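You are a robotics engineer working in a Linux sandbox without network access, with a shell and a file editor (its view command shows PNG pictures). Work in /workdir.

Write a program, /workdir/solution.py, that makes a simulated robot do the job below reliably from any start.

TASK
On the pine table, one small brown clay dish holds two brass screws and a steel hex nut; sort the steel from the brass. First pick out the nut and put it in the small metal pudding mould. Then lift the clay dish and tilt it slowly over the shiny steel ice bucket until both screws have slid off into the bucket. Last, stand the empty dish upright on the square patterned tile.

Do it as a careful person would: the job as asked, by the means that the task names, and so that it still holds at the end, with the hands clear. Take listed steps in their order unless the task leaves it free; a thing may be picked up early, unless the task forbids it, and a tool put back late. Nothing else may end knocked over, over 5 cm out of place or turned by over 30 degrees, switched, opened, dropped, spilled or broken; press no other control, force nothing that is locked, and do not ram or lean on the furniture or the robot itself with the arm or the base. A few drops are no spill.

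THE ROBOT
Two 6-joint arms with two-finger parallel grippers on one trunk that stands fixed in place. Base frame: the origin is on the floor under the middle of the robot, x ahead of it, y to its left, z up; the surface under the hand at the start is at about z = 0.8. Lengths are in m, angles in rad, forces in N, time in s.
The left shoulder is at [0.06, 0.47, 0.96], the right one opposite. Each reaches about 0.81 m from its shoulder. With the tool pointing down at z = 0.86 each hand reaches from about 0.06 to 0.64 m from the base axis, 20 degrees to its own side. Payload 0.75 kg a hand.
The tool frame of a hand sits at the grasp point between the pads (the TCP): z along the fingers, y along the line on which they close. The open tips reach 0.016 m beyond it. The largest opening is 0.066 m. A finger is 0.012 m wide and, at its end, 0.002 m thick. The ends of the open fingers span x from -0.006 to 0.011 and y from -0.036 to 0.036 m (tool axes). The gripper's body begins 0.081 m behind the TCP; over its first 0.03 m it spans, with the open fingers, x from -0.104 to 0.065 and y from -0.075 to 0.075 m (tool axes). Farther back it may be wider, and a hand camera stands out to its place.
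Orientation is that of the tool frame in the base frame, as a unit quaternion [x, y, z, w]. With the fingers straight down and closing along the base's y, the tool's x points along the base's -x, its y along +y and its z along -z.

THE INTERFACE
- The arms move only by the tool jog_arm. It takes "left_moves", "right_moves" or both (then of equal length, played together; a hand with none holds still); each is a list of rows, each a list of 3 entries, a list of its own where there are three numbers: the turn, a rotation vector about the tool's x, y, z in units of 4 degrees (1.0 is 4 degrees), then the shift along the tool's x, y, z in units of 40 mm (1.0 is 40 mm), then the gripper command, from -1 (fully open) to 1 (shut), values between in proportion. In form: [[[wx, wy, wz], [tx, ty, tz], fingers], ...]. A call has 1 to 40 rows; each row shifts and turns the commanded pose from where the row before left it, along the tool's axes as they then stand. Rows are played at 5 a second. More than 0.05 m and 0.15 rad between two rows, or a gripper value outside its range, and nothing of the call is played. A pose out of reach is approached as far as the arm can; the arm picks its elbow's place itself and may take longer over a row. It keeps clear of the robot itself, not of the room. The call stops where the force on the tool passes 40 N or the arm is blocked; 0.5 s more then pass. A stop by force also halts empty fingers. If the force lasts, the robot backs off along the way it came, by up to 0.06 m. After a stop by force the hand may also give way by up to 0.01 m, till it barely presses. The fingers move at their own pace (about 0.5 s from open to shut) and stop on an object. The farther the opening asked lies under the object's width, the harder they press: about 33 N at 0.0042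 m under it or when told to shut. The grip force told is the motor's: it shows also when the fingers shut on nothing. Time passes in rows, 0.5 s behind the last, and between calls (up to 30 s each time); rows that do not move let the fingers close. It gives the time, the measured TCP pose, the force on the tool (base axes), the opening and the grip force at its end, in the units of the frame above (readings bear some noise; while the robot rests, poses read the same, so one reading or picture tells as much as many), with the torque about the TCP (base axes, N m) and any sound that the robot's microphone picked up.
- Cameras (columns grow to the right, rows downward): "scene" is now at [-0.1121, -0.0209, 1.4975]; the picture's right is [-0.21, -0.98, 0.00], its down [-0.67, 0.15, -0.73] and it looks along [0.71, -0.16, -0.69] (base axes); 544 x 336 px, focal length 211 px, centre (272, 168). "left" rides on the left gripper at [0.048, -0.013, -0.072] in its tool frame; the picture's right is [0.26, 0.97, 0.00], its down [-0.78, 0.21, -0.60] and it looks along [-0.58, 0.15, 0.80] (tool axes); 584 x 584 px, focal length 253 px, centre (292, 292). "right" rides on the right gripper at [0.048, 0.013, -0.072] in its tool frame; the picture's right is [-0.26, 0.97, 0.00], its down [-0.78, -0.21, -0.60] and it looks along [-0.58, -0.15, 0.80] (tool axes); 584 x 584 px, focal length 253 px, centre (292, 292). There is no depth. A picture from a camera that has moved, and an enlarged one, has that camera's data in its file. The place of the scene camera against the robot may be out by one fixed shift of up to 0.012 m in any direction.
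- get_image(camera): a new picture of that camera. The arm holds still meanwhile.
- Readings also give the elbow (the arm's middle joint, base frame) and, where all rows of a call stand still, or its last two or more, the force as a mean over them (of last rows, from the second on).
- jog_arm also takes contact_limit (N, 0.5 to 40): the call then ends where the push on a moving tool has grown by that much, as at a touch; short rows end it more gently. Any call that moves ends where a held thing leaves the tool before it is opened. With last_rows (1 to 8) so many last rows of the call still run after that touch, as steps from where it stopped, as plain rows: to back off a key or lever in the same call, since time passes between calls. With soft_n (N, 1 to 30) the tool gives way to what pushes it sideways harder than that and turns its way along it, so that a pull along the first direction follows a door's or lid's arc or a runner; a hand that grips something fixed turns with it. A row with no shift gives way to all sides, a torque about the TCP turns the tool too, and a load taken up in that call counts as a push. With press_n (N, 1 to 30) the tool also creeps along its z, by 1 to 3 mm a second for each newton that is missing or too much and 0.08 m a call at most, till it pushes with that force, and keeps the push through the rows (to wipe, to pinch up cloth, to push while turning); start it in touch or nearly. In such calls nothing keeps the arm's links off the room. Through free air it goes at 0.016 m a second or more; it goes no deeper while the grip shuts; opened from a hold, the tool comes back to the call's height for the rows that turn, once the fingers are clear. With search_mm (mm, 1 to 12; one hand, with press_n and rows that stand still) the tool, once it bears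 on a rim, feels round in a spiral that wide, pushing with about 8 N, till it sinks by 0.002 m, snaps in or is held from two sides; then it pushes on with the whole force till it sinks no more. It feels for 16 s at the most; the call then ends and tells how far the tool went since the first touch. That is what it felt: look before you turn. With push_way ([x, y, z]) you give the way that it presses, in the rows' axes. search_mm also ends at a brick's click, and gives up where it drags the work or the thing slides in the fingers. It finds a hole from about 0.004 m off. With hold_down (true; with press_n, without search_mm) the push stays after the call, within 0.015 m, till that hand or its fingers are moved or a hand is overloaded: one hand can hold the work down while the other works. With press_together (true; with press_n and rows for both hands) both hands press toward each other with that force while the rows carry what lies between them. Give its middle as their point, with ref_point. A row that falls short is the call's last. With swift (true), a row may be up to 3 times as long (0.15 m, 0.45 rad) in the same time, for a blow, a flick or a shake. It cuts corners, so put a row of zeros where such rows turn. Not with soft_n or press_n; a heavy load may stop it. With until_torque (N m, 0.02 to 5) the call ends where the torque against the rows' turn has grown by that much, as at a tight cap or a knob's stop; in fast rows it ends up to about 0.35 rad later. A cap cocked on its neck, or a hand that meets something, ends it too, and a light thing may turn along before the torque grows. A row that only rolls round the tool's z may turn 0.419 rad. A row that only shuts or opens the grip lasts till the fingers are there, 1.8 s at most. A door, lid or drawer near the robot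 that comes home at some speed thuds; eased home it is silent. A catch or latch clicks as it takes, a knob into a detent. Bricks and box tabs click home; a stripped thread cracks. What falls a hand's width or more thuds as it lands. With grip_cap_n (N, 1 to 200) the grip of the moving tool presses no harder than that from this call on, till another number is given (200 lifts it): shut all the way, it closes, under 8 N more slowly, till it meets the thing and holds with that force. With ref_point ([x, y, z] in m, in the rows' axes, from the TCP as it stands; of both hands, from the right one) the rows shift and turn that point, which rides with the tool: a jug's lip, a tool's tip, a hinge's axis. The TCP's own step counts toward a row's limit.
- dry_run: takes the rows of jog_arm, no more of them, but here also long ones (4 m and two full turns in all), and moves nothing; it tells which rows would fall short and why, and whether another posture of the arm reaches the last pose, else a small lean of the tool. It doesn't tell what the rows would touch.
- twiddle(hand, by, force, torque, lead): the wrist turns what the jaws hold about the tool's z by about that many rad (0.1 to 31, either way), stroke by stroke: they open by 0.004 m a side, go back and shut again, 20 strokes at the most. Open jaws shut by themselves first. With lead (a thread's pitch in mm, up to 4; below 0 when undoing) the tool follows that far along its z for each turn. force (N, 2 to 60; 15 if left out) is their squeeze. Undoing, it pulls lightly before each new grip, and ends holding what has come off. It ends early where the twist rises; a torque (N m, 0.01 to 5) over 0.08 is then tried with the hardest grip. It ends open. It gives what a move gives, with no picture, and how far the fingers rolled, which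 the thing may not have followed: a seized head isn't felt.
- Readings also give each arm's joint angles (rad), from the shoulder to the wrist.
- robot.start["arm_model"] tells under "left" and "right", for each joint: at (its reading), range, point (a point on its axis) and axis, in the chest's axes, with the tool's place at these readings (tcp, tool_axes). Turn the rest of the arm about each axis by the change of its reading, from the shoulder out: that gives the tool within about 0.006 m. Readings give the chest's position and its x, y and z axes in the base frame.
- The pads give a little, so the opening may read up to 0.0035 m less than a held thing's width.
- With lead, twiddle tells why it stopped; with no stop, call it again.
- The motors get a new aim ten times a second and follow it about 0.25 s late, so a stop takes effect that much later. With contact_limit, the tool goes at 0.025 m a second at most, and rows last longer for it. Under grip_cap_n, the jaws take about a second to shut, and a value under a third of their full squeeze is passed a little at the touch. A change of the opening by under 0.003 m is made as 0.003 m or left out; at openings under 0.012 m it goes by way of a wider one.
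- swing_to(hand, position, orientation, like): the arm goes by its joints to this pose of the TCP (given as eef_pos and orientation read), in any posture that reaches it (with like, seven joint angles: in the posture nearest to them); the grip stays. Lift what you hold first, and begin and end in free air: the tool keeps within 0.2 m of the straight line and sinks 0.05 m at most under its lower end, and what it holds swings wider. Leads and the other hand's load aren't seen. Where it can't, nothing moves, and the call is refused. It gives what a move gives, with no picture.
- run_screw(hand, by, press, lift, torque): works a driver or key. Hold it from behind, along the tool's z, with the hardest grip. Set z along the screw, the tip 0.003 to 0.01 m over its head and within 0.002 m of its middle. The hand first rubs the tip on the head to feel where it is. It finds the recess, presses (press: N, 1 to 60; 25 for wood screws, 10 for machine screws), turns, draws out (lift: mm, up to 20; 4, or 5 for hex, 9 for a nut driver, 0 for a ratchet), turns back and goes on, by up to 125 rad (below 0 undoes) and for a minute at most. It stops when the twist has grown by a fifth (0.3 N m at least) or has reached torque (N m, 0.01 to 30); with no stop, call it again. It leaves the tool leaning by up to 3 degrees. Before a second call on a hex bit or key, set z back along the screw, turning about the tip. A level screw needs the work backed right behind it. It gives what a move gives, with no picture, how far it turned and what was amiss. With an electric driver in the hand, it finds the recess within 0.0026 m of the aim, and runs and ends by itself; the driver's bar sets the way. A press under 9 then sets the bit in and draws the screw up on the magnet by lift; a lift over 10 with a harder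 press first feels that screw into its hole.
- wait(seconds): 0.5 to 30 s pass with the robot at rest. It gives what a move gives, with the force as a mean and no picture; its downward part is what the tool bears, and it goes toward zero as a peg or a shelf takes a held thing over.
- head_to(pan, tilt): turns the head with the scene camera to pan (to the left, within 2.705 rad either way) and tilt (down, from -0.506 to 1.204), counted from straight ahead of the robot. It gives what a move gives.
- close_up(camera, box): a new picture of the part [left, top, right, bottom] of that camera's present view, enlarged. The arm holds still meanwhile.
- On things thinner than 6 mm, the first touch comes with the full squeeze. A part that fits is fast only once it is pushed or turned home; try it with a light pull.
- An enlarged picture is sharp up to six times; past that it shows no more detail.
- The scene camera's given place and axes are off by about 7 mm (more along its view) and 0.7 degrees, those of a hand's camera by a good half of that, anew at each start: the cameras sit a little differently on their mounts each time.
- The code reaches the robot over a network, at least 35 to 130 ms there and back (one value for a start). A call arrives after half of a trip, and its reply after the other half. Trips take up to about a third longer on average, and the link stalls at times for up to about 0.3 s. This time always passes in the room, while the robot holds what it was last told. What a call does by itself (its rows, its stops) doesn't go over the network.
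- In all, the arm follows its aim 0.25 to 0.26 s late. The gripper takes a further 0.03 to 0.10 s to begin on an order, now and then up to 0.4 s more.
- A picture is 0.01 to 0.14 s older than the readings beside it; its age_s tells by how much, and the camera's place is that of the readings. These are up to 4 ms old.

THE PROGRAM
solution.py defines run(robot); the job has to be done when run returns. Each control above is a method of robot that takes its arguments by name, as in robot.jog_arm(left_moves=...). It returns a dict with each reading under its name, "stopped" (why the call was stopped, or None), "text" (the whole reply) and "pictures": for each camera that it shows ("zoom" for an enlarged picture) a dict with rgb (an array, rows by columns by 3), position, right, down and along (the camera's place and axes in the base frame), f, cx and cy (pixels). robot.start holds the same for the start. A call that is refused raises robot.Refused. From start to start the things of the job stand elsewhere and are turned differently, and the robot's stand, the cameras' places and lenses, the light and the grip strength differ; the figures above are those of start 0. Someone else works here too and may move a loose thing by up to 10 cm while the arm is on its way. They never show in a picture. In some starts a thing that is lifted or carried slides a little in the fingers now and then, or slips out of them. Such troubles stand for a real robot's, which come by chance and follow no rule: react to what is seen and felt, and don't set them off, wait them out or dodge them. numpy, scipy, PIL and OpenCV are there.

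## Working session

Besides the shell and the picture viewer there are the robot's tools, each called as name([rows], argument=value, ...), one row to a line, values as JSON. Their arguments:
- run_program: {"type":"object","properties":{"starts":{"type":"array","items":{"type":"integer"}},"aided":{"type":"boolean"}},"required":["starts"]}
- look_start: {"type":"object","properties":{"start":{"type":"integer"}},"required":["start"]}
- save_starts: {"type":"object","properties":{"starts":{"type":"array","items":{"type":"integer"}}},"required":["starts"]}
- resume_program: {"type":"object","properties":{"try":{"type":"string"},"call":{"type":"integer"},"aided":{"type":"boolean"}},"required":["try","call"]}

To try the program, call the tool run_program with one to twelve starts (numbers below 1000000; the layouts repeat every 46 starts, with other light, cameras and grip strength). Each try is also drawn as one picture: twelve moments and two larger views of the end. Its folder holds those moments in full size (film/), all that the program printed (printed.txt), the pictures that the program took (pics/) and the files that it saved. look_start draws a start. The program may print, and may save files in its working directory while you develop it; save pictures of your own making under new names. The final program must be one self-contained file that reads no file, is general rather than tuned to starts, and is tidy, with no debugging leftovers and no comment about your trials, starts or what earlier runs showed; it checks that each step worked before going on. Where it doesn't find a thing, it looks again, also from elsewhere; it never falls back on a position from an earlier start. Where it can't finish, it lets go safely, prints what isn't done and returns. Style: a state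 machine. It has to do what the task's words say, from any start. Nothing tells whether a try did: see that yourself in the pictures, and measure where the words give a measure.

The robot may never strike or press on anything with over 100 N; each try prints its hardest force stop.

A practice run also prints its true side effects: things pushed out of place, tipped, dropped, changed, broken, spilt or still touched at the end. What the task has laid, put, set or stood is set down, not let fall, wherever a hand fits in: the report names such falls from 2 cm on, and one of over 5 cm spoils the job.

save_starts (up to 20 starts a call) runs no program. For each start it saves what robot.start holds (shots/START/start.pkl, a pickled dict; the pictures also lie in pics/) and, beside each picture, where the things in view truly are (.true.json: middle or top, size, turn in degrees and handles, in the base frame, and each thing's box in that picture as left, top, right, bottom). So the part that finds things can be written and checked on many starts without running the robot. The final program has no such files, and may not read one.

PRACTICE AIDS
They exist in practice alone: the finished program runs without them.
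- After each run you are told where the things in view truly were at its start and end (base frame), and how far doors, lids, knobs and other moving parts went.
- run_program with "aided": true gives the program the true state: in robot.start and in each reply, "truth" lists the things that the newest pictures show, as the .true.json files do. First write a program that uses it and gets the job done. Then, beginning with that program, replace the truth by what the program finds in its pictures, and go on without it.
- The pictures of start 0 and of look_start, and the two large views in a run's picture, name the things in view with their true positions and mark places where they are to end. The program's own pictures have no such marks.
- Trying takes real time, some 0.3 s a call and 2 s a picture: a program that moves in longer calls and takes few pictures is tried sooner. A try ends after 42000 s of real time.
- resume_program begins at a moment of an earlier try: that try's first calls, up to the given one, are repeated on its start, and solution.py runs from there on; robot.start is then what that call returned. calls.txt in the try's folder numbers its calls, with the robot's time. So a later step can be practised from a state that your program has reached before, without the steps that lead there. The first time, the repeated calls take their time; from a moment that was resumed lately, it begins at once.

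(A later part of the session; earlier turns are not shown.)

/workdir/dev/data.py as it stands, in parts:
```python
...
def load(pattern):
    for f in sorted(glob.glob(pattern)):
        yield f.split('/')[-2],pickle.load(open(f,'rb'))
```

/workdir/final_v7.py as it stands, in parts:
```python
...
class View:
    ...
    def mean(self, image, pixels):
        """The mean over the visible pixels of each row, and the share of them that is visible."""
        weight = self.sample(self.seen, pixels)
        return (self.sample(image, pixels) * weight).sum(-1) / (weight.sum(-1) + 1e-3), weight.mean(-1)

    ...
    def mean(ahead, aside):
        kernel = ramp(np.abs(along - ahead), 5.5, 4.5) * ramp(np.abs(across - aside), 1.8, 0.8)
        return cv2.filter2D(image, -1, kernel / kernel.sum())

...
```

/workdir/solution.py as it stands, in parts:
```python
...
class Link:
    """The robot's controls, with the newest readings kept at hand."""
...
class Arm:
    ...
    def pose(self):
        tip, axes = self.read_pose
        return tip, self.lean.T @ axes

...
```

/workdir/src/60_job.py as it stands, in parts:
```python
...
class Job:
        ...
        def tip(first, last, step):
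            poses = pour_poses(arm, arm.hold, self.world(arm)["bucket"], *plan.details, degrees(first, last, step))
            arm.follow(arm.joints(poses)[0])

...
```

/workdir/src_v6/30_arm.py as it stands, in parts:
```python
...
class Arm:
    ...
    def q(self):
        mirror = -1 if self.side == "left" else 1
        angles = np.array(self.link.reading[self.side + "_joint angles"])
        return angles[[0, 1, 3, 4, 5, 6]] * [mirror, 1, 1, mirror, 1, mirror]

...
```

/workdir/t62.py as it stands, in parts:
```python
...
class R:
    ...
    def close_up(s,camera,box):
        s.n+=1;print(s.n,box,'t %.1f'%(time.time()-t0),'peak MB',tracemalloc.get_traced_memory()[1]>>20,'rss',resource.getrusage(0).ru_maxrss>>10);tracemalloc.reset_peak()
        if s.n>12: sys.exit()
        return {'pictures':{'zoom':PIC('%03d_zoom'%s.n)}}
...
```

View /workdir/v/a.png

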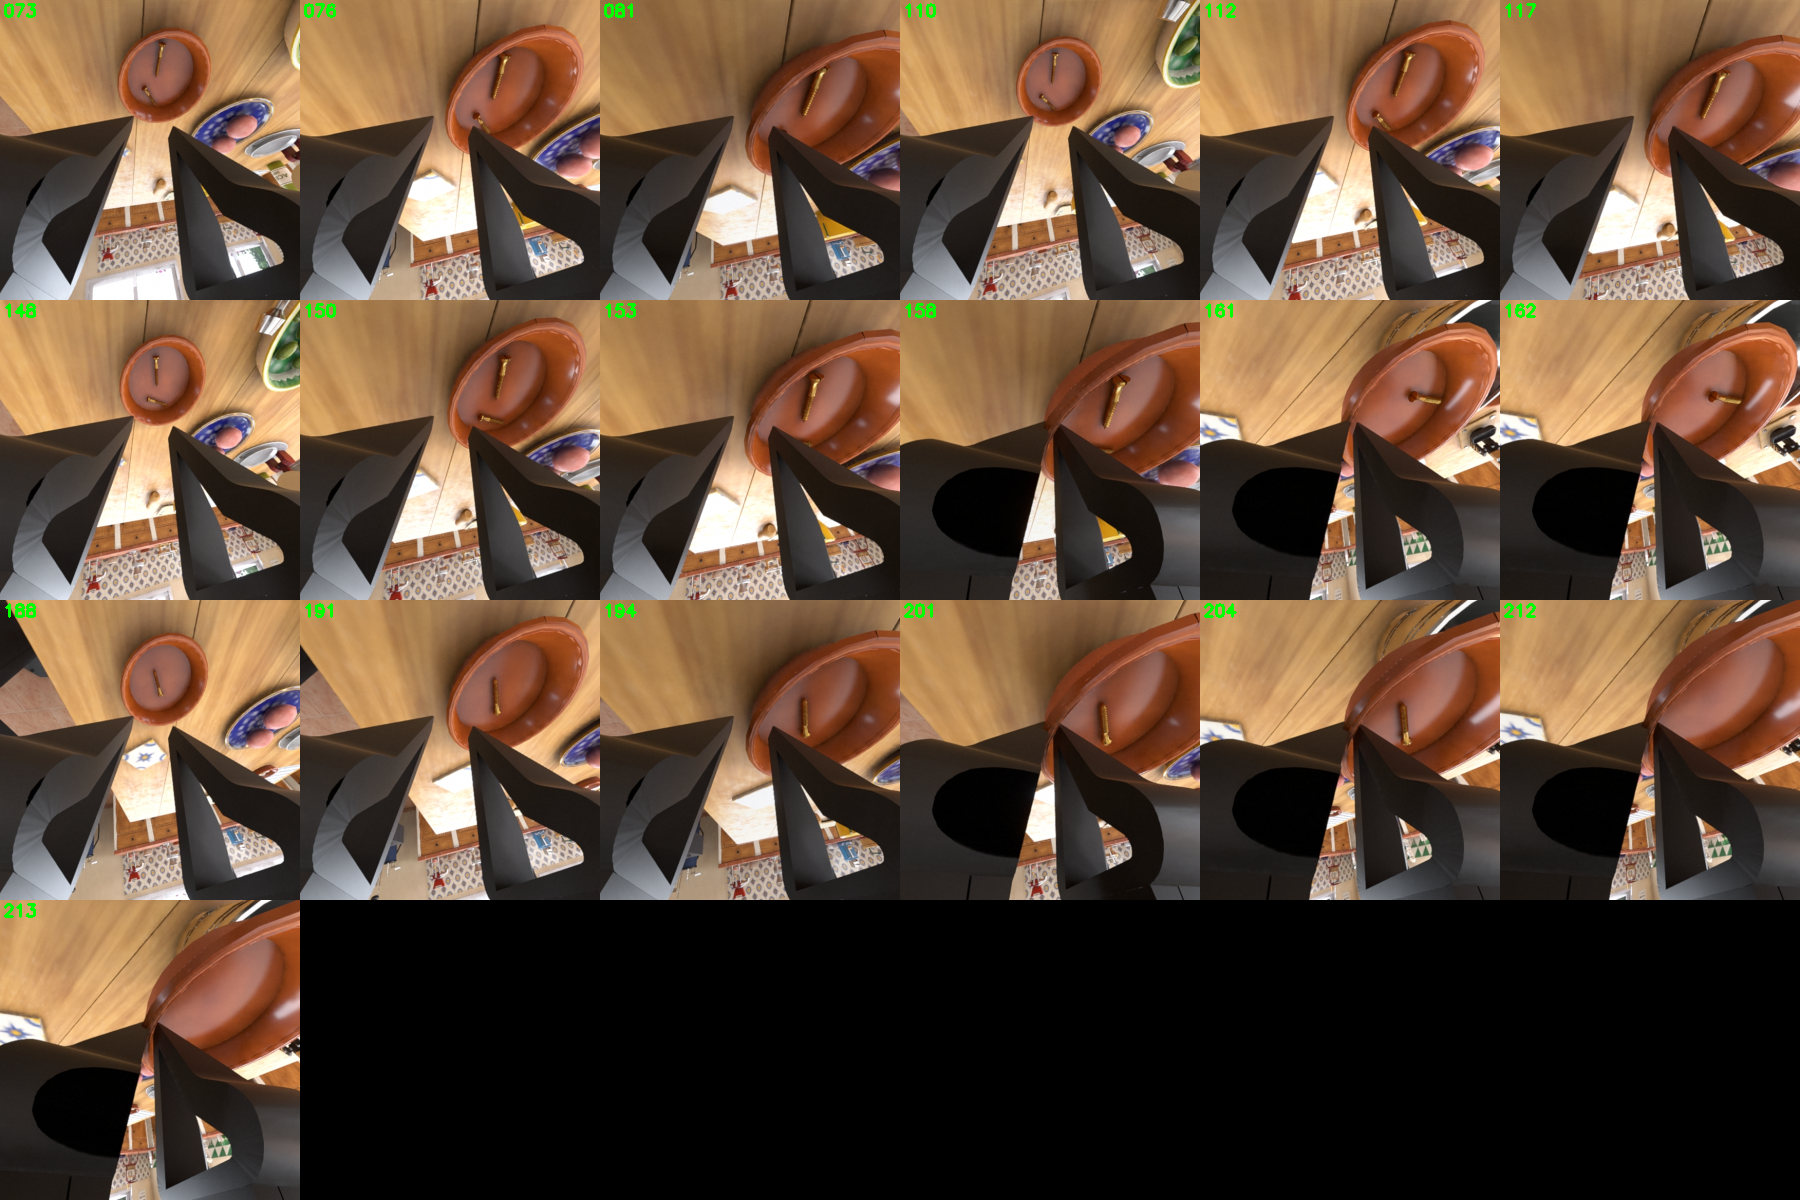

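```bash
cd /workdir && ls runs/063_start3055/pics | grep -v json | sed -n '60,130p' | tr '\n' ' '; python - <<'E'
import cv2,numpy as np,glob
d='runs/063_start3055/pics/'
ims=[]
for n in (130,168,263,265,268,270):
    f=glob.glob(d+f'{n:03d}_*.png')[0];im=cv2.imread(f);print(f,im.shape)
    ims.append(im)
top=np.hstack([cv2.resize(i,(1000,int(1000*i.shape[0]/i.shape[1]))) for i in ims[:2]])
bot=np.hstack([cv2.resize(i,(500,500)) for i in ims[2:]])
cv2.imwrite('v/a.png',np.vstack([top,bot]))
E
```

```text
112_left.png 117_left.png 130_zoom.png 131_zoom.png 132_zoom.png 133_zoom.png 134_zoom.png 135_zoom.png 136_zoom.png 137_zoom.png 138_zoom.png 139_zoom.png 140_zoom.png 144_zoom.png 145_zoom.png 146_zoom.png 147_zoom.png 148_left.png 150_left.png 153_left.png 158_left.png 161_left.png 162_left.png 170_zoom.png 171_zoom.png 172_zoom.png 173_zoom.png 174_zoom.png 175_zoom.png 176_zoom.png 177_zoom.png 178_zoom.png 179_zoom.png 180_zoom.png 184_zoom.png 185_zoom.png 186_zoom.png 187_zoom.png 188_left.png 191_left.png 194_left.png 201_left.png 204_left.png 205_zoom.png 207_zoom.png 212_left.png 213_left.png 216_zoom.png 217_zoom.png 218_zoom.png 219_zoom.png 231_zoom.png 232_zoom.png 233_zoom.png 234_zoom.png 235_zoom.png 236_zoom.png 237_zoom.png 238_zoom.png 239_zoom.png 240_zoom.png 241_zoom.png 245_left.png 247_zoom.png 248_zoom.png 249_zoom.png 250_zoom.png 251_zoom.png 252_zoom.png 253_zoom.png 254_zoom.png runs/063_start3055/pics/130_zoom.png (336, 544, 3)Traceback (most recent call last):
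  File "<stdin>", line 5, in <module>
IndexError: list index out of range
```

View /workdir/v/a.png

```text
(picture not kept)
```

```bash
cd /workdir && python - <<'E'
import cv2,numpy as np,glob
d='runs/063_start3055/pics/'
L=lambda n:cv2.imread(glob.glob(d+f'{n:03d}_*.png')[0])
r1=np.hstack([L(n) for n in (140,139,138)]);r2=np.hstack([L(n) for n in (180,179,178)])
r3=np.hstack([cv2.resize(L(n)[:400],(544,372)) for n in (263,265,270)])
cv2.imwrite('v/b.png',np.vstack([r1,r2,r3]))
E
```

```text
Traceback (most recent call last):
  File "<stdin>", line 5, in <module>
  File "<stdin>", line 3, in <lambda>
IndexError: list index out of range
```

```bash
cd /workdir && ls runs/063_start3055/pics/*right.png | tr '\n' ' '; python - <<'E'
import cv2,numpy as np,glob
d='runs/063_start3055/pics/'
L=lambda n:cv2.imread(glob.glob(d+f'{n:03d}_*.png')[0])
r1=np.hstack([L(n) for n in (140,139,138)]);r2=np.hstack([L(n) for n in (180,179,178)])
R=[int(f.split('/')[-1][:3]) for f in sorted(glob.glob(d+'*right.png'))]
r3=np.hstack([cv2.resize(L(n)[:400],(544,372)) for n in (263,265,R[3])])
cv2.imwrite('v/b.png',np.vstack([r1,r2,r3]))
E
```

```text
runs/063_start3055/pics/000_right.png runs/063_start3055/pics/004_right.png runs/063_start3055/pics/269_right.png runs/063_start3055/pics/271_right.png runs/063_start3055/pics/291_right.png runs/063_start3055/pics/294_right.png runs/063_start3055/pics/315_right.png runs/063_start3055/pics/318_right.png runs/063_start3055/pics/321_right.png runs/063_start3055/pics/326_right.png 
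```

View /workdir/v/b.png

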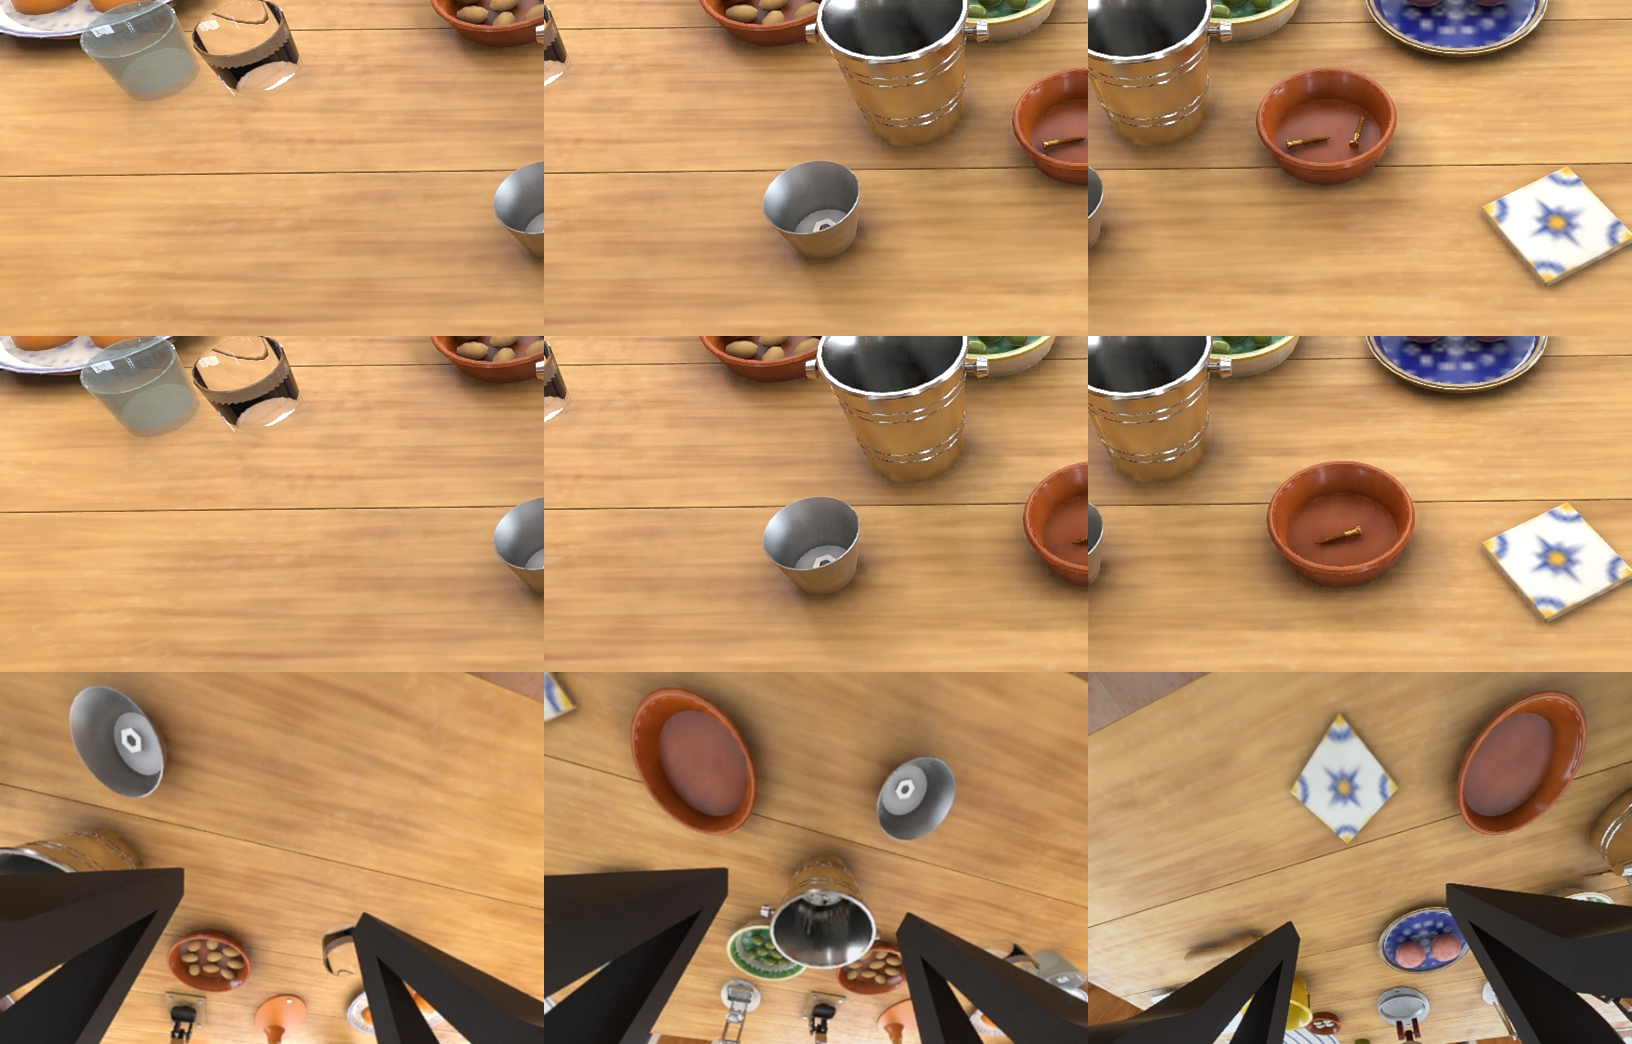

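```bash
cd /workdir && for d in runs/0[4-6]*; do n=$(grep -c slipped $d/printed.txt 2>/dev/null); if [ "${n:-0}" -gt 0 ]; then echo "$(basename $d) $(grep slipped $d/printed.txt | grep -o 'the [a-z]* slipped' | awk '{print $2}' | tr '\n' ' ') $(grep -h 'Not done' $d/printed.txt | cut -c1-70)"; fi; done; ls -d runs/0[4-6]* | wc -l; cat story.py; cat build.sh; cat fb.sh; ls dev
```

```text
043_start492 dish  
044_start495 dish  
044_start504 dish dish  
054_start1000 dish  
054_start1006 dish  
055_start2032 dish  
055_start2052 dish  Not done: the screws are not both in the bucket
056_start2030 dish  
056_start2039 dish  
057_start2051 dish  
058_start2053 dish  
059_start2058 dish  
059_start2062 dish  
059_start2069 dish  Not done: the screws are not both in the bucket
059_start2099 dish  
061_start2038 dish  
061_start2049 dish dish  Not done: the screws are not both in the bucket; the dish is not on th
061_start2061 dish  
062_start3036 dish  
062_start3041 nut  Not done: the nut is not in the mould; the screws are not both in the 
062_start3042 dish dish  
063_start3050 dish dish  
063_start3055 dish dish dish  Not done: the screws are not both in the bucket
145
import sys,glob,itertools
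for s in sys.argv[1:]:
    d=sorted(glob.glob(f'runs/*_start{s}'))[-1]
    k=[{'jog_arm':'j','close_up':'z','get_image':'G','head_to':'h'}[l.split()[3]] for l in open(d+'/calls.txt')]
    print(s,''.join((lambda n:a+(str(n) if n>1 else ''))(len(list(g))) for a,g in itertools.groupby(k)))
#!/bin/sh
cd /workdir
if [ "$1" = final ]; then cat src/*.py | grep -v '^ *view.note = ' > solution.py; else cat src/*.py dev/debug.py > solution.py; fi
cd /tmp && python -c "import sys;sys.path.insert(0,'/workdir');import solution" && wc -l /workdir/solution.py
#!/bin/sh
cd /workdir; ./build.sh >/dev/null; echo "FAULT='$*'.split()" >> solution.py; cat dev/faults.py >> solution.py; cd /tmp && python -c "import sys;sys.path.insert(0,'/workdir');import solution"
base.py
data.py
debug.py
defects.py
e1.py
e2.py
e3.py
e4.py
e5.py
e6.py
e7.py
ed.py
faults.py
kin.py
lay.py
ld.py
resume.py
rp.py
shift.py
spill.py
vis0.py
```

```bash
cd /workdir && grep -n "HELD_GAPS =" -A2 src/*.py; cat dev/debug.py; ./build.sh
```

```text
src/10_head.py:38:HELD_GAPS = {"nut": (0.006, 0.0215), "screw": (0.0015, 0.012), "dish": (0.0015, 0.013)}  # openings of a sound grip
src/10_head.py-39-
src/10_head.py-40-


# ================= debug hooks
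import pickle as _pk, functools as _ft, traceback as _tb
np.set_printoptions(precision=3,suppress=True,linewidth=200)
SHOOT=False
_LOG=open('log.txt','w');_DATA=[];_J={}
def P(*a): print(*a,file=_LOG,flush=True)
_SH={'small clay dish':'D','flan mould':'M','ice bucket':'B','tile coaster':'T','hex nut':'N','brass screw':'S'}
def _tr(r): return ' '.join('%s(%.3f,%.3f,%.3f t%d)'%(_SH[t['name']],*t['centre'],t['tilt']) for t in r.get('truth',[]) if t['name'] in _SH)
_call=Link.call
def _c(self,control,**kw):
    r=_call(self,control,**kw);self.n=getattr(self,'n',0)+1
    if r.get('stopped'): P('    STOP',self.n,r['stopped'][:110])
    h=[l for l in r['text'].split('\n') if l.startswith('heard')]
    if h: P('    ',self.n,h)
    if r.get('pictures'):
        j=_J['j'];self.last=r
        _DATA.append(dict(n=self.n,state=_J.get('s'),cam=kw.get('camera'),rd={k:v for k,v in self.reading.items() if k not in('pictures','truth')},r=r,things=dict(j.things),
            arms={a.side:dict(lean=a.lean,offset=a.offset,err=a.camera_error,load=a.load,hold=a.hold) for a in j.arms}))
    return r
Link.call=_c
def _wrap(cls,name,after=None,before=None):
    f=getattr(cls,name)
    @_ft.wraps(f)
    def g(self,*a,**k):
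        if before: before(self,*a,**k)
        try: r=f(self,*a,**k)
        except Setback as e:
            if not getattr(e,'told',0): P('  !! SETBACK in',name,':',e);e.told=1
            raise
        if after: after(self,r,*a,**k)
        return r
    setattr(cls,name,g)
def _enter(n):
    def b(j):
        _J['s']=n;P('%s #%d t=%.0f'%(n.upper(),getattr(j.link,'n',0),j.link.reading['clock']),j.arm.side if j.arm else '')
    return b
_deg=lambda R:np.degrees(turn_of(R)).round(1)
_mm=lambda v:(np.asarray(v)*1000).round(1)
def _plan(j,r): P('  plan',r.__name__,j.arm.side,'cost %.1f'%j.plan.cost,'tilt %.0f'%np.degrees(np.arccos(-j.plan.pose[1][2,2])),'stretch %.3f'%j.arm.joints(j.plan.pose)[1])
for n in ['survey','seek_nut','choose_pinch','pick_part','choose_way','hand_over','put_part','choose_dish_grip','pick_dish','pour_screws','stand_dish','count_screws','seek_screw','recover','give_up']+[n for n in globals().get('_MORE',[])]:
    if hasattr(Job,n): _wrap(Job,n,before=_enter(n),after=_plan if n.startswith('choose') else None)
_wrap(Job,'find_things',lambda j,r:P('  seen',{k:v[:2].round(3).tolist() for k,v in j.things.items()},'\n  true',_tr(j.link.last)))
_wrap(Job,'sight',lambda j,r,kind,*a:P('  sight#%d'%j.link.n,kind,'off',_mm(j.arm.offset),'lean',_deg(j.arm.lean)[:2],np.round(r.note,2)))
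_wrap(Job,'look_for',lambda j,r,kind,c,rad:P('  look#%d'%j.link.n,kind,None if r[1] is None else _mm(r[1]-c)[:2]) if rad>0.1 and (r[1] is None or length(r[1]-c)>0.004) else 0)
def _fw(name,fmt):
    f=globals()[name]
    def g(*a,**k):
        r=f(*a,**k);t=fmt(r,*a,**k)
        if t: P('   ',name,t)
        return r
    globals()[name]=g
_fw('find_brass',lambda r,*a:'%d'%len(r) if len(r) and _J['j'].pours else None)
_fw('resemblance',lambda r,v,e,kind,p:'%s %.2f %d'%(kind,r,v.note[0]))
_fw('holds_nut',lambda r,v,m:'%s %d %.2f'%(r,*v.note))
_fw('stands_on_tile',lambda r,v,f,t:'%s %d %s'%(r,v.note,_mm(t['dish']-t['tile'])))
_fw('find_nut',lambda r,v,g,*a:'%s %s'%(None if r is None else (_mm(r.place-g),round(np.degrees(r.across))),np.round(v.note,2)))
_lp=loose_parts
def loose_parts(v,c,b,l,*a):
    v.note=[];r=_lp(v,c,b,l,*a)
    if v.note: P('    loose#%d'%_J['j'].link.n,v.note,'->',[(p.kind,p.place[:2].round(3).tolist()) for p in r])
    return r
_wrap(Job,'sight_load',lambda j,r:P('  load#%d'%j.link.n,'off',_mm(j.arm.offset),'was',_mm(_J['o']),_tr(j.link.last)),lambda j:_J.update(o=j.arm.offset))
def _pre(a,g):
    if g==0: a.link.call('get_image',camera=a.side);P('  pre#%d'%a.link.n,_tr(a.link.last))
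def _post(a,r,g):
    if g==0: a.link.call('get_image',camera=a.side);P('  post#%d'%a.link.n,_tr(a.link.last))
if SHOOT: _wrap(Arm,'set_gap',_post,_pre)
_wrap(Job,'check_hold',lambda j,r:P('  hold#%d'%j.link.n,'poured',j.poured,_mm(j.arm.hold[0]),'up in tool',j.arm.hold[1][2].round(2),'gap',j.arm.gap,_tr(j.link.last)))
_wrap(Arm,'set_gap',lambda a,r,g:P('  gap#%d %.3f -> %.4f'%(a.link.n,g,a.gap),a.link.reading[a.side+'_grasp_force'],'tip',a.pose[0].round(4)))
def _gl(a,r,pose,step=0.008,learn=True):
    if not learn: P('  glide#%d miss'%a.link.n,_mm(a.pose[0]-pose[0]),'F',a.link.reading[a.side+'_wrist_force'])
_wrap(Arm,'glide',_gl)
def run(robot):
    j=_J['j']=Job(robot)
    try: j.run()
    except Exception: P(_tb.format_exc());raise
    finally:
        P('END t=%.0f'%j.link.reading['clock'],j.nut_sorted,j.poured,j.dish_stood,j.setbacks)
        _pk.dump(_DATA,open('log.pkl','wb'))
_fw('screws_in',lambda r,v,b:'%s %s'%(r,v.note[2]))
import resource as _rs
_M=[0]
_c2=Link.call
def _c3(self,control,**kw):
    m=_rs.getrusage(0).ru_maxrss>>10
    if m>_M[0]+25: P('    MEM',m,'data',len(_DATA))
    _M[0]=m
    return _c2(self,control,**kw)
Link.call=_c3
1928 /workdir/solution.py
```

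```bash
cd /workdir && cat >> solution.py <<'E'
_c4=Link.call
def _c5(self,control,**kw):
    r=_c4(self,control,**kw);a=_J['j'].arm
    if control=='jog_arm' and a.load:
        P('      held#%d'%self.n,a.load,'rows',len(list(kw.values())[0]),'gap',a.gap,'F',r[a.side+'_grasp_force'],'z %.3f'%a.pose[0][2],'t',r['clock'])
    return r
Link.call=_c5
E
```

```text
(no output)
```

run_program(starts=[3055,3041,3050], aided=true)

```text
start 3055: the program ran to its end; ended at 212 s after 188 calls; force stops 0; side effects: none; picture: runs/064_start3055/film.png
truly, at the start (base frame, m): flan mould middle [0.419, 0.242, 0.824], turned 50.0 degrees; small clay dish middle [0.52, 0.011, 0.817], turned 90.0 degrees; ice bucket middle [0.56, 0.181, 0.859], turned 90.0 degrees; tile coaster middle [0.42, -0.164, 0.804], turned -60.0 degrees
truly, at the end (base frame, m): flan mould middle [0.418, 0.24, 0.824], turned 48.0 degrees; small clay dish middle [0.415, -0.163, 0.825], turned -15.0 degrees; ice bucket middle [0.549, 0.254, 0.859], turned 93.0 degrees; brass screw middle [0.559, 0.256, 0.808], turned 82.0 degrees; brass screw middle [0.535, 0.261, 0.807], turned -48.0 degrees; tile coaster middle [0.42, -0.164, 0.804], turned -60.0 degrees
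truly, parts that move: almond cracker lever turns from 0 (shut) to 80 (open) degrees: -0 at the start, -0 to -0 on the way, -0 at the end
Setback: the bucket is not where it was

start 3041: the program ran to its end; ended at 179 s after 163 calls; force stops 0; side effects: none; picture: runs/064_start3041/film.png
truly, at the start (base frame, m): flan mould middle [0.34, 0.225, 0.824], turned -163.0 degrees; small clay dish middle [0.52, 0.086, 0.817], turned 90.0 degrees; ice bucket middle [0.567, 0.37, 0.859], turned 88.0 degrees; tile coaster middle [0.455, -0.113, 0.804], turned -45.0 degrees
truly, at the end (base frame, m): flan mould middle [0.34, 0.225, 0.824], turned -163.0 degrees; small clay dish middle [0.449, -0.119, 0.825], turned 14.0 degrees; ice bucket middle [0.567, 0.37, 0.859], turned 87.0 degrees; brass screw middle [0.548, 0.375, 0.807], turned 76.0 degrees; brass screw middle [0.58, 0.366, 0.807], turned 23.0 degrees; tile coaster middle [0.455, -0.113, 0.804], turned -45.0 degrees
truly, parts that move: almond cracker lever turns from 0 (shut) to 80 (open) degrees: -0 at the start, -0 to -0 on the way, -0 at the end; citrus press lever turns from 0 (shut) to 80 (open) degrees: -0 at the start, -0 to -0 on the way, -0 at the end

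start 3050: the program ran to its end; ended at 215 s after 200 calls; force stops 0; side effects: none; picture: runs/064_start3050/film.png
truly, at the start (base frame, m): hex nut middle [0.455, -0.09, 0.81], turned 93.0 degrees; flan mould middle [0.369, 0.045, 0.824], turned -173.0 degrees; small clay dish middle [0.444, -0.09, 0.817], turned 90.0 degrees; ice bucket middle [0.484, 0.08, 0.859], turned 90.0 degrees; brass screw middle [0.436, -0.067, 0.81], turned 89.0 degrees; brass screw middle [0.443, -0.11, 0.81], turned 96.0 degrees; tile coaster middle [0.398, -0.297, 0.804], turned 127.0 degrees
truly, at the end (base frame, m): hex nut middle [0.377, 0.052, 0.808], turned 107.0 degrees; flan mould middle [0.369, 0.043, 0.824], turned -171.0 degrees; small clay dish middle [0.394, -0.294, 0.825], turned -26.0 degrees; ice bucket middle [0.484, 0.08, 0.859], turned 90.0 degrees; brass screw middle [0.467, 0.071, 0.808], turned -104.0 degrees; brass screw middle [0.499, 0.066, 0.808], turned 9.0 degrees; tile coaster middle [0.398, -0.297, 0.804], turned 127.0 degrees
Setback: the dish slipped from the fingers
```

```bash
cd /workdir && cp final_v7.py solution.py; grep -B22 -A14 "slipped" runs/064_start3050/log.txt | head -70 | cut -c1-220; echo; grep "held#\|gap#" runs/064_start3041/log.txt | head -24
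```

```text
    screws_in 2 (2, np.int64(0))
SURVEY #113 t=133 left
    MEM 302 data 62
  seen {'dish': [0.43, -0.081], 'mould': [0.379, 0.053], 'bucket': [0.494, 0.093], 'tile': [0.414, -0.292]} 
  true N(0.377,0.052,0.808 t0) M(0.369,0.043,0.824 t0) D(0.416,-0.091,0.817 t0) B(0.484,0.080,0.859 t0) S(0.467,0.071,0.808 t0) S(0.499,0.066,0.808 t180) T(0.398,-0.297,0.804 t0)
    find_nut None [0.]
CHOOSE_DISH_GRIP #125 t=139 left
  plan pick_dish right cost 0.0 tilt 14 stretch 0.474
PICK_DISH #125 t=139 right
  gap#126 0.026 -> 0.0261 0.0 tip [ 0.297 -0.471  1.149]
  sight#132 dish off [-18.  -17.    3.8] lean [0.5 4.5] [1. 1. 1. 1.]
  sight#134 dish off [-16.9 -19.6   2.9] lean [0.7 4.7] [1. 1. 1. 1.]
  sight#137 dish off [-16.6 -19.8   3. ] lean [1. 5.] [1. 1. 1. 1.]
  glide#138 miss [ 0.8 -0.3  1.4] F [1.0, 2.6, 5.8]
  gap#139 0.000 -> 0.0072 23.9 tip [ 0.365 -0.093  0.814]
      held#140 dish rows 8 gap 0.0069 F 23.9 z 0.842 t 158.6
CHOOSE_WAY #140 t=159 right
  hold#141 poured True [49.2 -0.  11.2] up in tool [-0.01 -0.26 -0.96] gap 0.0069 N(0.377,0.052,0.808 t0) M(0.369,0.043,0.824 t0) D(0.415,-0.095,0.843 t2) B(0.484,0.080,0.859 t0) S(0.467,0.071,0.808 t0) S(0.499,0.066,0.8
  plan stand_dish right cost 0.0 tilt 15 stretch 0.483
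STAND_DISH #141 t=159 right
    STOP 142 stopped in row 7 (right hand): the held thing left the tool; the commanded pose is now the measured one
      held#142 dish rows 24 gap 0.0 F 18.7 z 0.849 t 161.2
  !! SETBACK in stand_dish : the dish slipped from the fingers
RECOVER #142 t=161 right
  gap#143 0.020 -> 0.0201 0.1 tip [ 0.386 -0.131  0.849]
SURVEY #145 t=168 right
  seen {'dish': [0.44, -0.105], 'mould': [0.379, 0.053], 'bucket': [0.494, 0.093], 'tile': [0.414, -0.292]} 
  true N(0.377,0.052,0.808 t0) M(0.369,0.043,0.824 t0) D(0.426,-0.114,0.817 t0) B(0.484,0.080,0.859 t0) S(0.467,0.071,0.808 t0) S(0.499,0.066,0.808 t180) T(0.398,-0.297,0.804 t0)
    find_nut None [0.]
CHOOSE_DISH_GRIP #157 t=172 right
  plan pick_dish right cost 0.0 tilt 14 stretch 0.464
PICK_DISH #157 t=172 right
  gap#158 0.026 -> 0.0261 0.1 tip [ 0.3   -0.472  1.15 ]
  sight#164 dish off [-19.3 -15.5   3.7] lean [0.5 4.3] [1.   1.   1.   0.99]
  sight#167 dish off [-17.8 -19.2   2.7] lean [0.8 4.7] [1. 1. 1. 1.]
  sight#170 dish off [-17.1 -20.    3. ] lean [0.9 4.8] [1. 1. 1. 1.]
  glide#171 miss [-0.   1.6  0.8] F [-9.3, -11.4, 2.5]
  gap#172 0.000 -> 0.0072 23.4 tip [ 0.374 -0.115  0.814]
      held#173 dish rows 8 gap 0.0069 F 23.6 z 0.844 t 191.7
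CHOOSE_WAY #173 t=192 right
  hold#174 poured True [49.7 -0.  11.7] up in tool [-0.01 -0.26 -0.97] gap 0.0069 N(0.377,0.052,0.808 t0) M(0.369,0.043,0.824 t0) D(0.426,-0.114,0.846 t2) B(0.484,0.080,0.859 t0) S(0.467,0.071,0.808 t0) S(0.499,0.066,0.8
  plan stand_dish right cost 0.0 tilt 15 stretch 0.482
STAND_DISH #174 t=192 right
      held#175 dish rows 25 gap 0.0069 F 23.8 z 0.862 t 197.5
  look#178 tile None
    resemblance tile 0.93 3123
  load#179 off [-25.2  -3.2   3. ] was [-17.1 -20.    3. ] N(0.377,0.052,0.808 t0) M(0.369,0.043,0.824 t0) D(0.401,-0.311,0.865 t3) B(0.484,0.080,0.859 t0) S(0.467,0.071,0.808 t0) S(0.499,0.066,0.808 t180) T(0.398,-0.297
      held#180 dish rows 8 gap 0.0069 F 24.2 z 0.836 t 200.2
      held#181 dish rows 2 gap 0.0069 F 23.9 z 0.831 t 201.2
      held#182 dish rows 2 gap 0.0069 F 24.0 z 0.825 t 202.2
      held#183 dish rows 2 gap 0.0069 F 23.8 z 0.824 t 203.2
      held#184 dish rows 2 gap 0.0069 F 24.0 z 0.824 t 204.1
  gap#185 0.020 -> 0.0201 0.0 tip [ 0.412 -0.249  0.824]
SURVEY #186 t=208 right
  seen {'dish': [0.41, -0.289], 'mould': [0.379, 0.053], 'bucket': [0.494, 0.093], 'tile': [0.414, -0.292]} 
  true N(0.377,0.052,0.808 t0) M(0.369,0.043,0.824 t0) D(0.394,-0.294,0.825 t0) B(0.484,0.080,0.859 t0) S(0.467,0.071,0.808 t0) S(0.499,0.066,0.808 t180) T(0.398,-0.297,0.804 t0)
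    find_nut None [0.]
    stands_on_tile True 0 [-3.9  3.   8. ]
END t=212 True True True ['the dish slipped from the fingers']

  gap#18 0.027 -> 0.0270 0.1 tip [0.3   0.471 1.151]
  gap#33 0.000 -> 0.0181 33.8 tip [0.539 0.087 0.809]
      held#34 nut rows 10 gap 0.0181 F 32.4 z 0.855 t 28.7
      held#35 nut rows 15 gap 0.0181 F 32.8 z 0.938 t 32.2
      held#41 nut rows 6 gap 0.0181 F 33.0 z 0.870 t 34.6
      held#42 nut rows 2 gap 0.0181 F 32.7 z 0.867 t 35.5
      held#44 nut rows 4 gap 0.0181 F 32.2 z 0.852 t 37.0
      held#45 nut rows 7 gap 0.0181 F 32.4 z 0.824 t 38.9
  gap#46 0.024 -> 0.0243 0.0 tip [0.341 0.219 0.822]
  gap#47 0.000 -> 0.0000 24.3 tip [0.34  0.219 0.822]
  gap#57 0.026 -> 0.0259 0.0 tip [0.3   0.469 1.151]
  gap#70 0.000 -> 0.0041 33.4 tip [0.473 0.1   0.815]
      held#71 dish rows 9 gap 0.0041 F 33.2 z 0.849 t 70.2
      held#73 dish rows 26 gap 0.0041 F 32.9 z 0.957 t 76.1
      held#76 dish rows 24 gap 0.0041 F 32.8 z 1.026 t 81.8
      held#78 dish rows 28 gap 0.0041 F 33.0 z 1.034 t 88.0
      held#79 dish rows 8 gap 0.0041 F 32.7 z 1.033 t 90.2
      held#80 dish rows 26 gap 0.0041 F 32.8 z 0.961 t 95.9
      held#83 dish rows 27 gap 0.0041 F 32.7 z 0.860 t 102.5
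      held#88 dish rows 8 gap 0.0041 F 32.6 z 0.830 t 105.0
      held#89 dish rows 2 gap 0.0041 F 33.2 z 0.825 t 106.0
      held#90 dish rows 2 gap 0.0041 F 33.2 z 0.820 t 106.9
      held#91 dish rows 2 gap 0.0041 F 33.1 z 0.815 t 107.8
      held#92 dish rows 2 gap 0.0041 F 33.5 z 0.816 t 108.8
```

```bash
cd /workdir && cat > solution.py <<'E'
def run(robot):
    seen=set()
    def tell(r,w):
        for t in r.get('truth',[]):
            if t['name'] in('brass screw','small clay dish'):
                k=(t['name'],tuple(round(x,2) for x in t['centre']))
                if k not in seen: seen.add(k);print(w,k)
    for y in (0,84,168,252):
        for x in (0,136,272,408):
            tell(robot.close_up(camera='scene',box=[x,y,x+136,y+84]),(x,y))
E
```

```text
(no output)
```

resume_program(try="063_start3055", call=176, aided=true)

```text
start 3055: the program ran to its end; ended at 196 s after 16 calls; force stops 0; side effects: kernel dish is still touched; picture: runs/065_start3055/film.png
truly, at the start (base frame, m): flan mould middle [0.419, 0.242, 0.824], turned 50.0 degrees; small clay dish middle [0.52, 0.011, 0.817], turned 90.0 degrees; ice bucket middle [0.56, 0.181, 0.859], turned 90.0 degrees; tile coaster middle [0.42, -0.164, 0.804], turned -60.0 degrees
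truly, at the end (base frame, m): flan mould middle [0.419, 0.239, 0.824], turned 47.0 degrees; small clay dish middle [0.526, 0.126, 0.966], turned 146.0 degrees; ice bucket middle [0.56, 0.181, 0.859], turned 90.0 degrees; tile coaster middle [0.42, -0.164, 0.804], turned -60.0 degrees; green olive middle [0.695, 0.095, 0.816], turned -122.0 degrees; green olive dish middle [0.715, 0.121, 0.818], turned -90.0 degrees; green olive middle [0.724, 0.108, 0.816], turned 134.0 degrees; green olive middle [0.724, 0.135, 0.816], turned 67.0 degrees; green olive middle [0.74, 0.086, 0.816], turned -11.0 degrees; mince ball middle [0.705, -0.067, 0.83], turned -79.0 degrees; green olive middle [0.75, 0.124, 0.816], turned -73.0 degrees; green olive middle [0.746, 0.151, 0.816], turned 152.0 degrees; almond in its shell middle [0.683, 0.299, 0.813], turned -33.0 degrees; blue side plate middle [0.705, -0.099, 0.809], turned -90.0 degrees; almond in its shell middle [0.67, 0.33, 0.813], turned -5.0 degrees; almond in its shell middle [0.716, 0.291, 0.813], turned 108.0 degrees
(0, 0) ('small clay dish', (0.53, 0.13, 0.97))
(136, 84) ('brass screw', (0.52, 0.12, 0.96))
```

```bash
cd /workdir && cp final_v7.py solution.py; ls runs | tail -2
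```

```text
064_start3055
065_start3055
```

```bash
cd /workdir && cmp solution.py final_v7.py; python - <<'E'
import cv2,numpy as np,glob
d='runs/063_start3055/pics/'
L=lambda n:cv2.imread(glob.glob(d+f'{n:03d}_*.png')[0]).astype(np.float32)
def D(A,B):
    a=np.mean([L(n) for n in A],0);b=np.mean([L(n) for n in B],0)
    return b,np.clip(np.abs(cv2.GaussianBlur(a-b,(0,0),0.7))*10,0,255)
r=[np.hstack(D((7,130),(170,231,247))),np.hstack(D((137,),(177,)))]
cv2.imwrite('v/b.png',cv2.resize(np.vstack(r),None,fx=1.4,fy=1.4))
E
```

```text
[ WARN:0@0.101] global loadsave.cpp:1063 imwrite_ Unsupported depth image for selected encoder is fallbacked to CV_8U.
```

View /workdir/v/b.png

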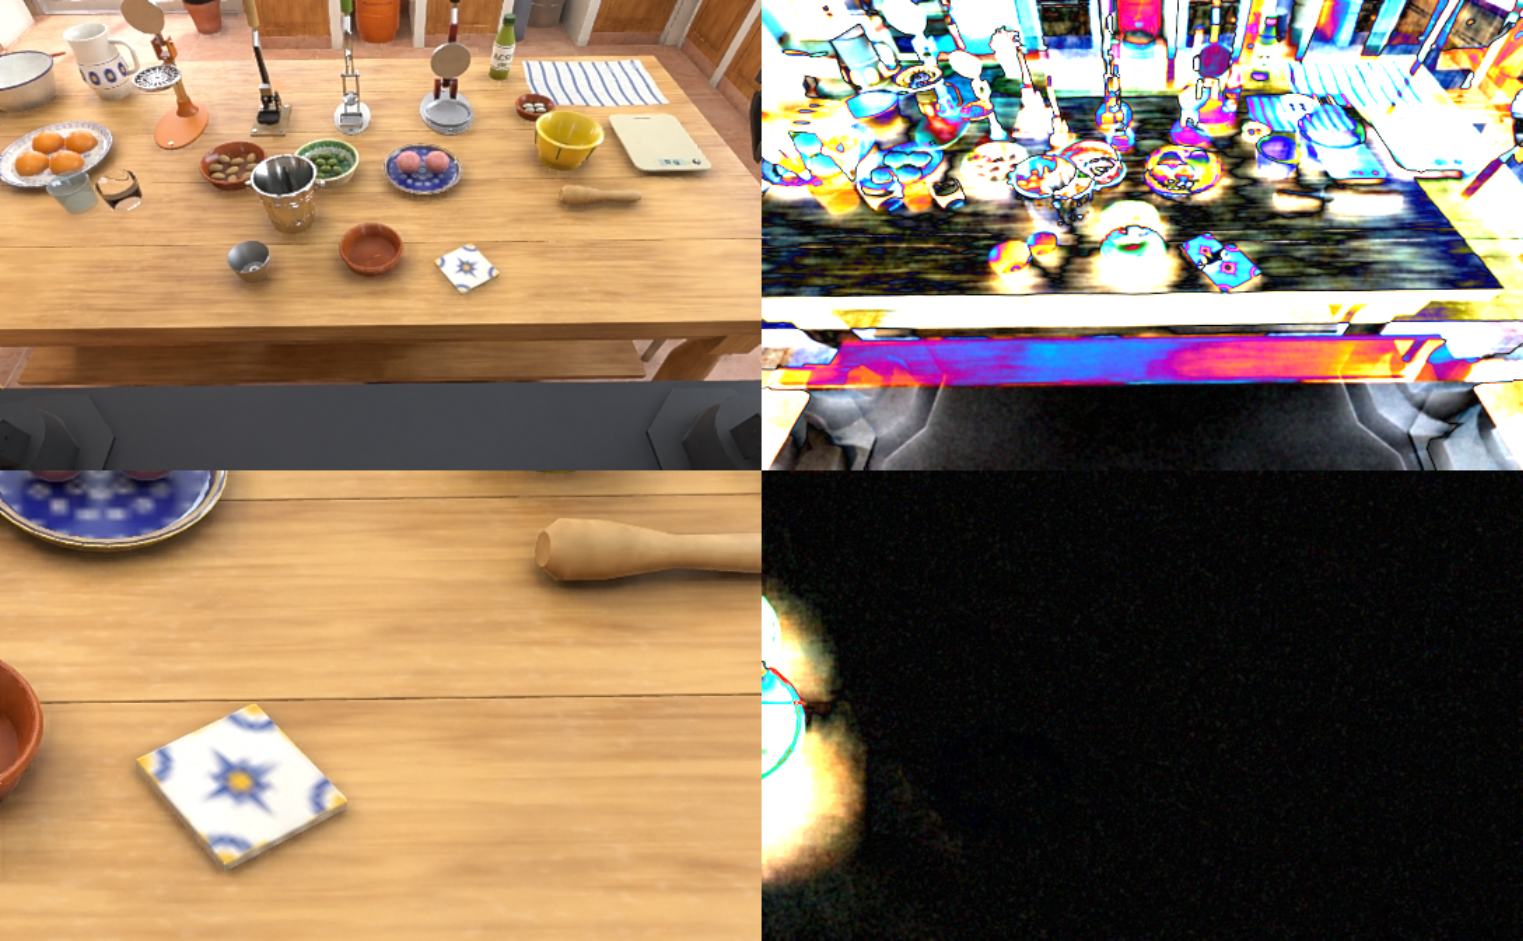

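```bash
cd /workdir && python - <<'E'
import cv2,numpy as np,glob
d='runs/063_start3055/pics/'
L=lambda n:cv2.imread(glob.glob(d+f'{n:03d}_*.png')[0]).astype(np.float32)
def D(A,B):
    a=np.mean([L(n) for n in A],0);b=np.mean([L(n) for n in B],0)
    return b,np.clip(np.abs(cv2.GaussianBlur(a-b,(0,0),0.7))*10,0,255)
r=cv2.resize(np.hstack(D((130,),(170,231,247))),(1600,494))
h=cv2.resize(np.hstack([L(245)[:440],L(161)[:440]]),(1600,603))
cv2.imwrite('v/b.png',np.vstack([r,h]).astype(np.uint8))
E
```

```text
(no output)
```

View /workdir/v/b.png

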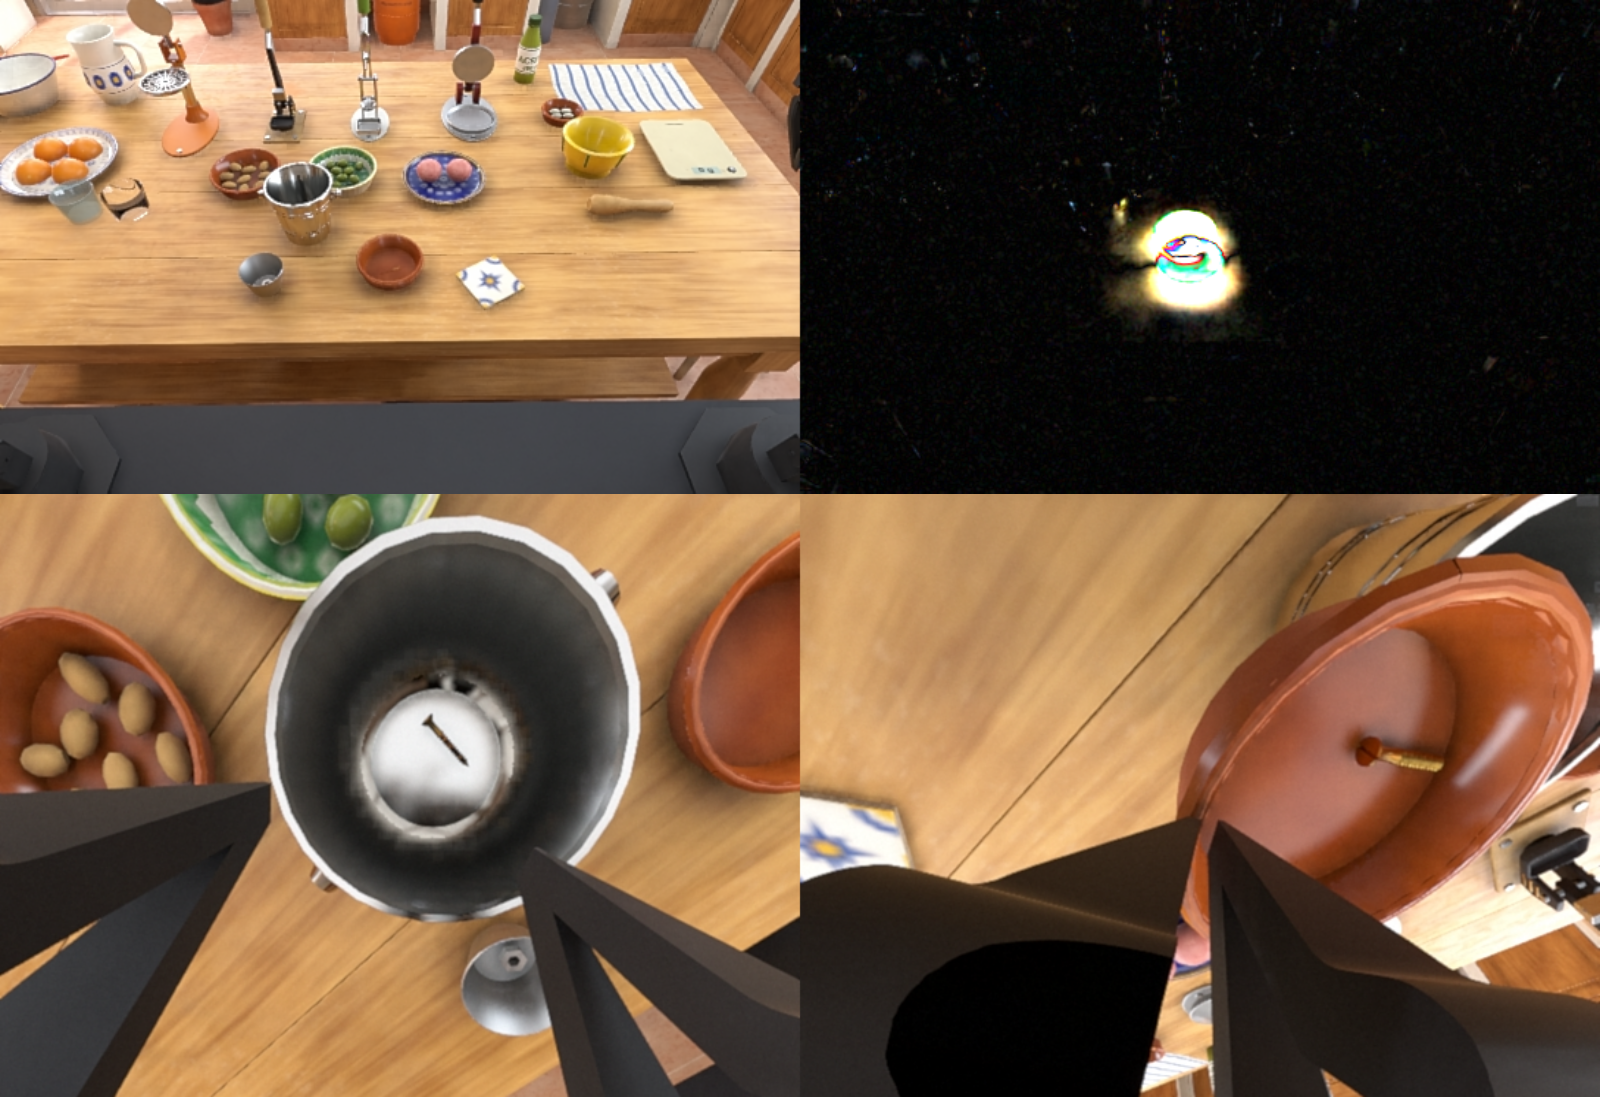

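```bash
cd /workdir && cat > t71.py <<'E'
import cv2,numpy as np,glob,json,sys
def cam(f): 
    c=json.load(open(f));return c,np.array(c['position']),np.array([c['right'],c['down'],c['along']])
def tool(f,side):
    c,p,R=cam(f);s=1 if side=='left' else -1
    M=np.array([[0.26*s,0.97,0],[-0.78,0.21*s,-0.60],[-0.58,0.15*s,0.80]]);u,_,v=np.linalg.svd(M);M=u@v
    A=R.T@M;return p-A@[0.048,-0.013*s,-0.072]+0.016*A[:,2],A
ims=[]
for a in sys.argv[1:]:
    run,side,n1,n2=a.split(',');d=sorted(glob.glob(f'runs/{run}*'))[-1]+'/pics/'
    f=d+f'{int(n1):03d}_{side}.json';c,p,R=cam(f);tip,A=tool(d+f'{int(n2):03d}_{side}.json',side)
    g=np.linspace(0.09,-0.09,400);X,Y=np.meshgrid(tip[0]+g,tip[1]+g,indexing='ij')
    l=(np.stack([X,Y,0*X+0.811],-1)-p)@R.T;u=(c['f']*l[...,:2]/l[...,2:]+292).astype(np.float32)
    im=cv2.remap(cv2.imread(f[:-4]+'png'),u[...,0],u[...,1],cv2.INTER_LINEAR)
    for sg in (-1,1):
        e=[A@[x,sg*0.013,0] for x in (-0.004,0.006)];e=[(int(200-q[1]/0.09*200),int(200-q[0]/0.09*200)) for q in e];cv2.line(im,*e,(0,255,0),2)
    cv2.putText(im,run[-4:]+' '+n1,(3,16),0,0.55,(0,255,0),2);ims.append(im)
while len(ims)%4: ims.append(0*ims[0])
cv2.imwrite('v/b.png',np.vstack([np.hstack(ims[i:i+4]) for i in range(0,len(ims),4)]))
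E
R=063_start3055; python t71.py $R,left,73,81 $R,left,110,117 $R,left,148,153 $R,left,188,194 $R,left,76,81 $R,left,112,117 $R,left,150,153 $R,left,191,194
```

```text
(no output)
```

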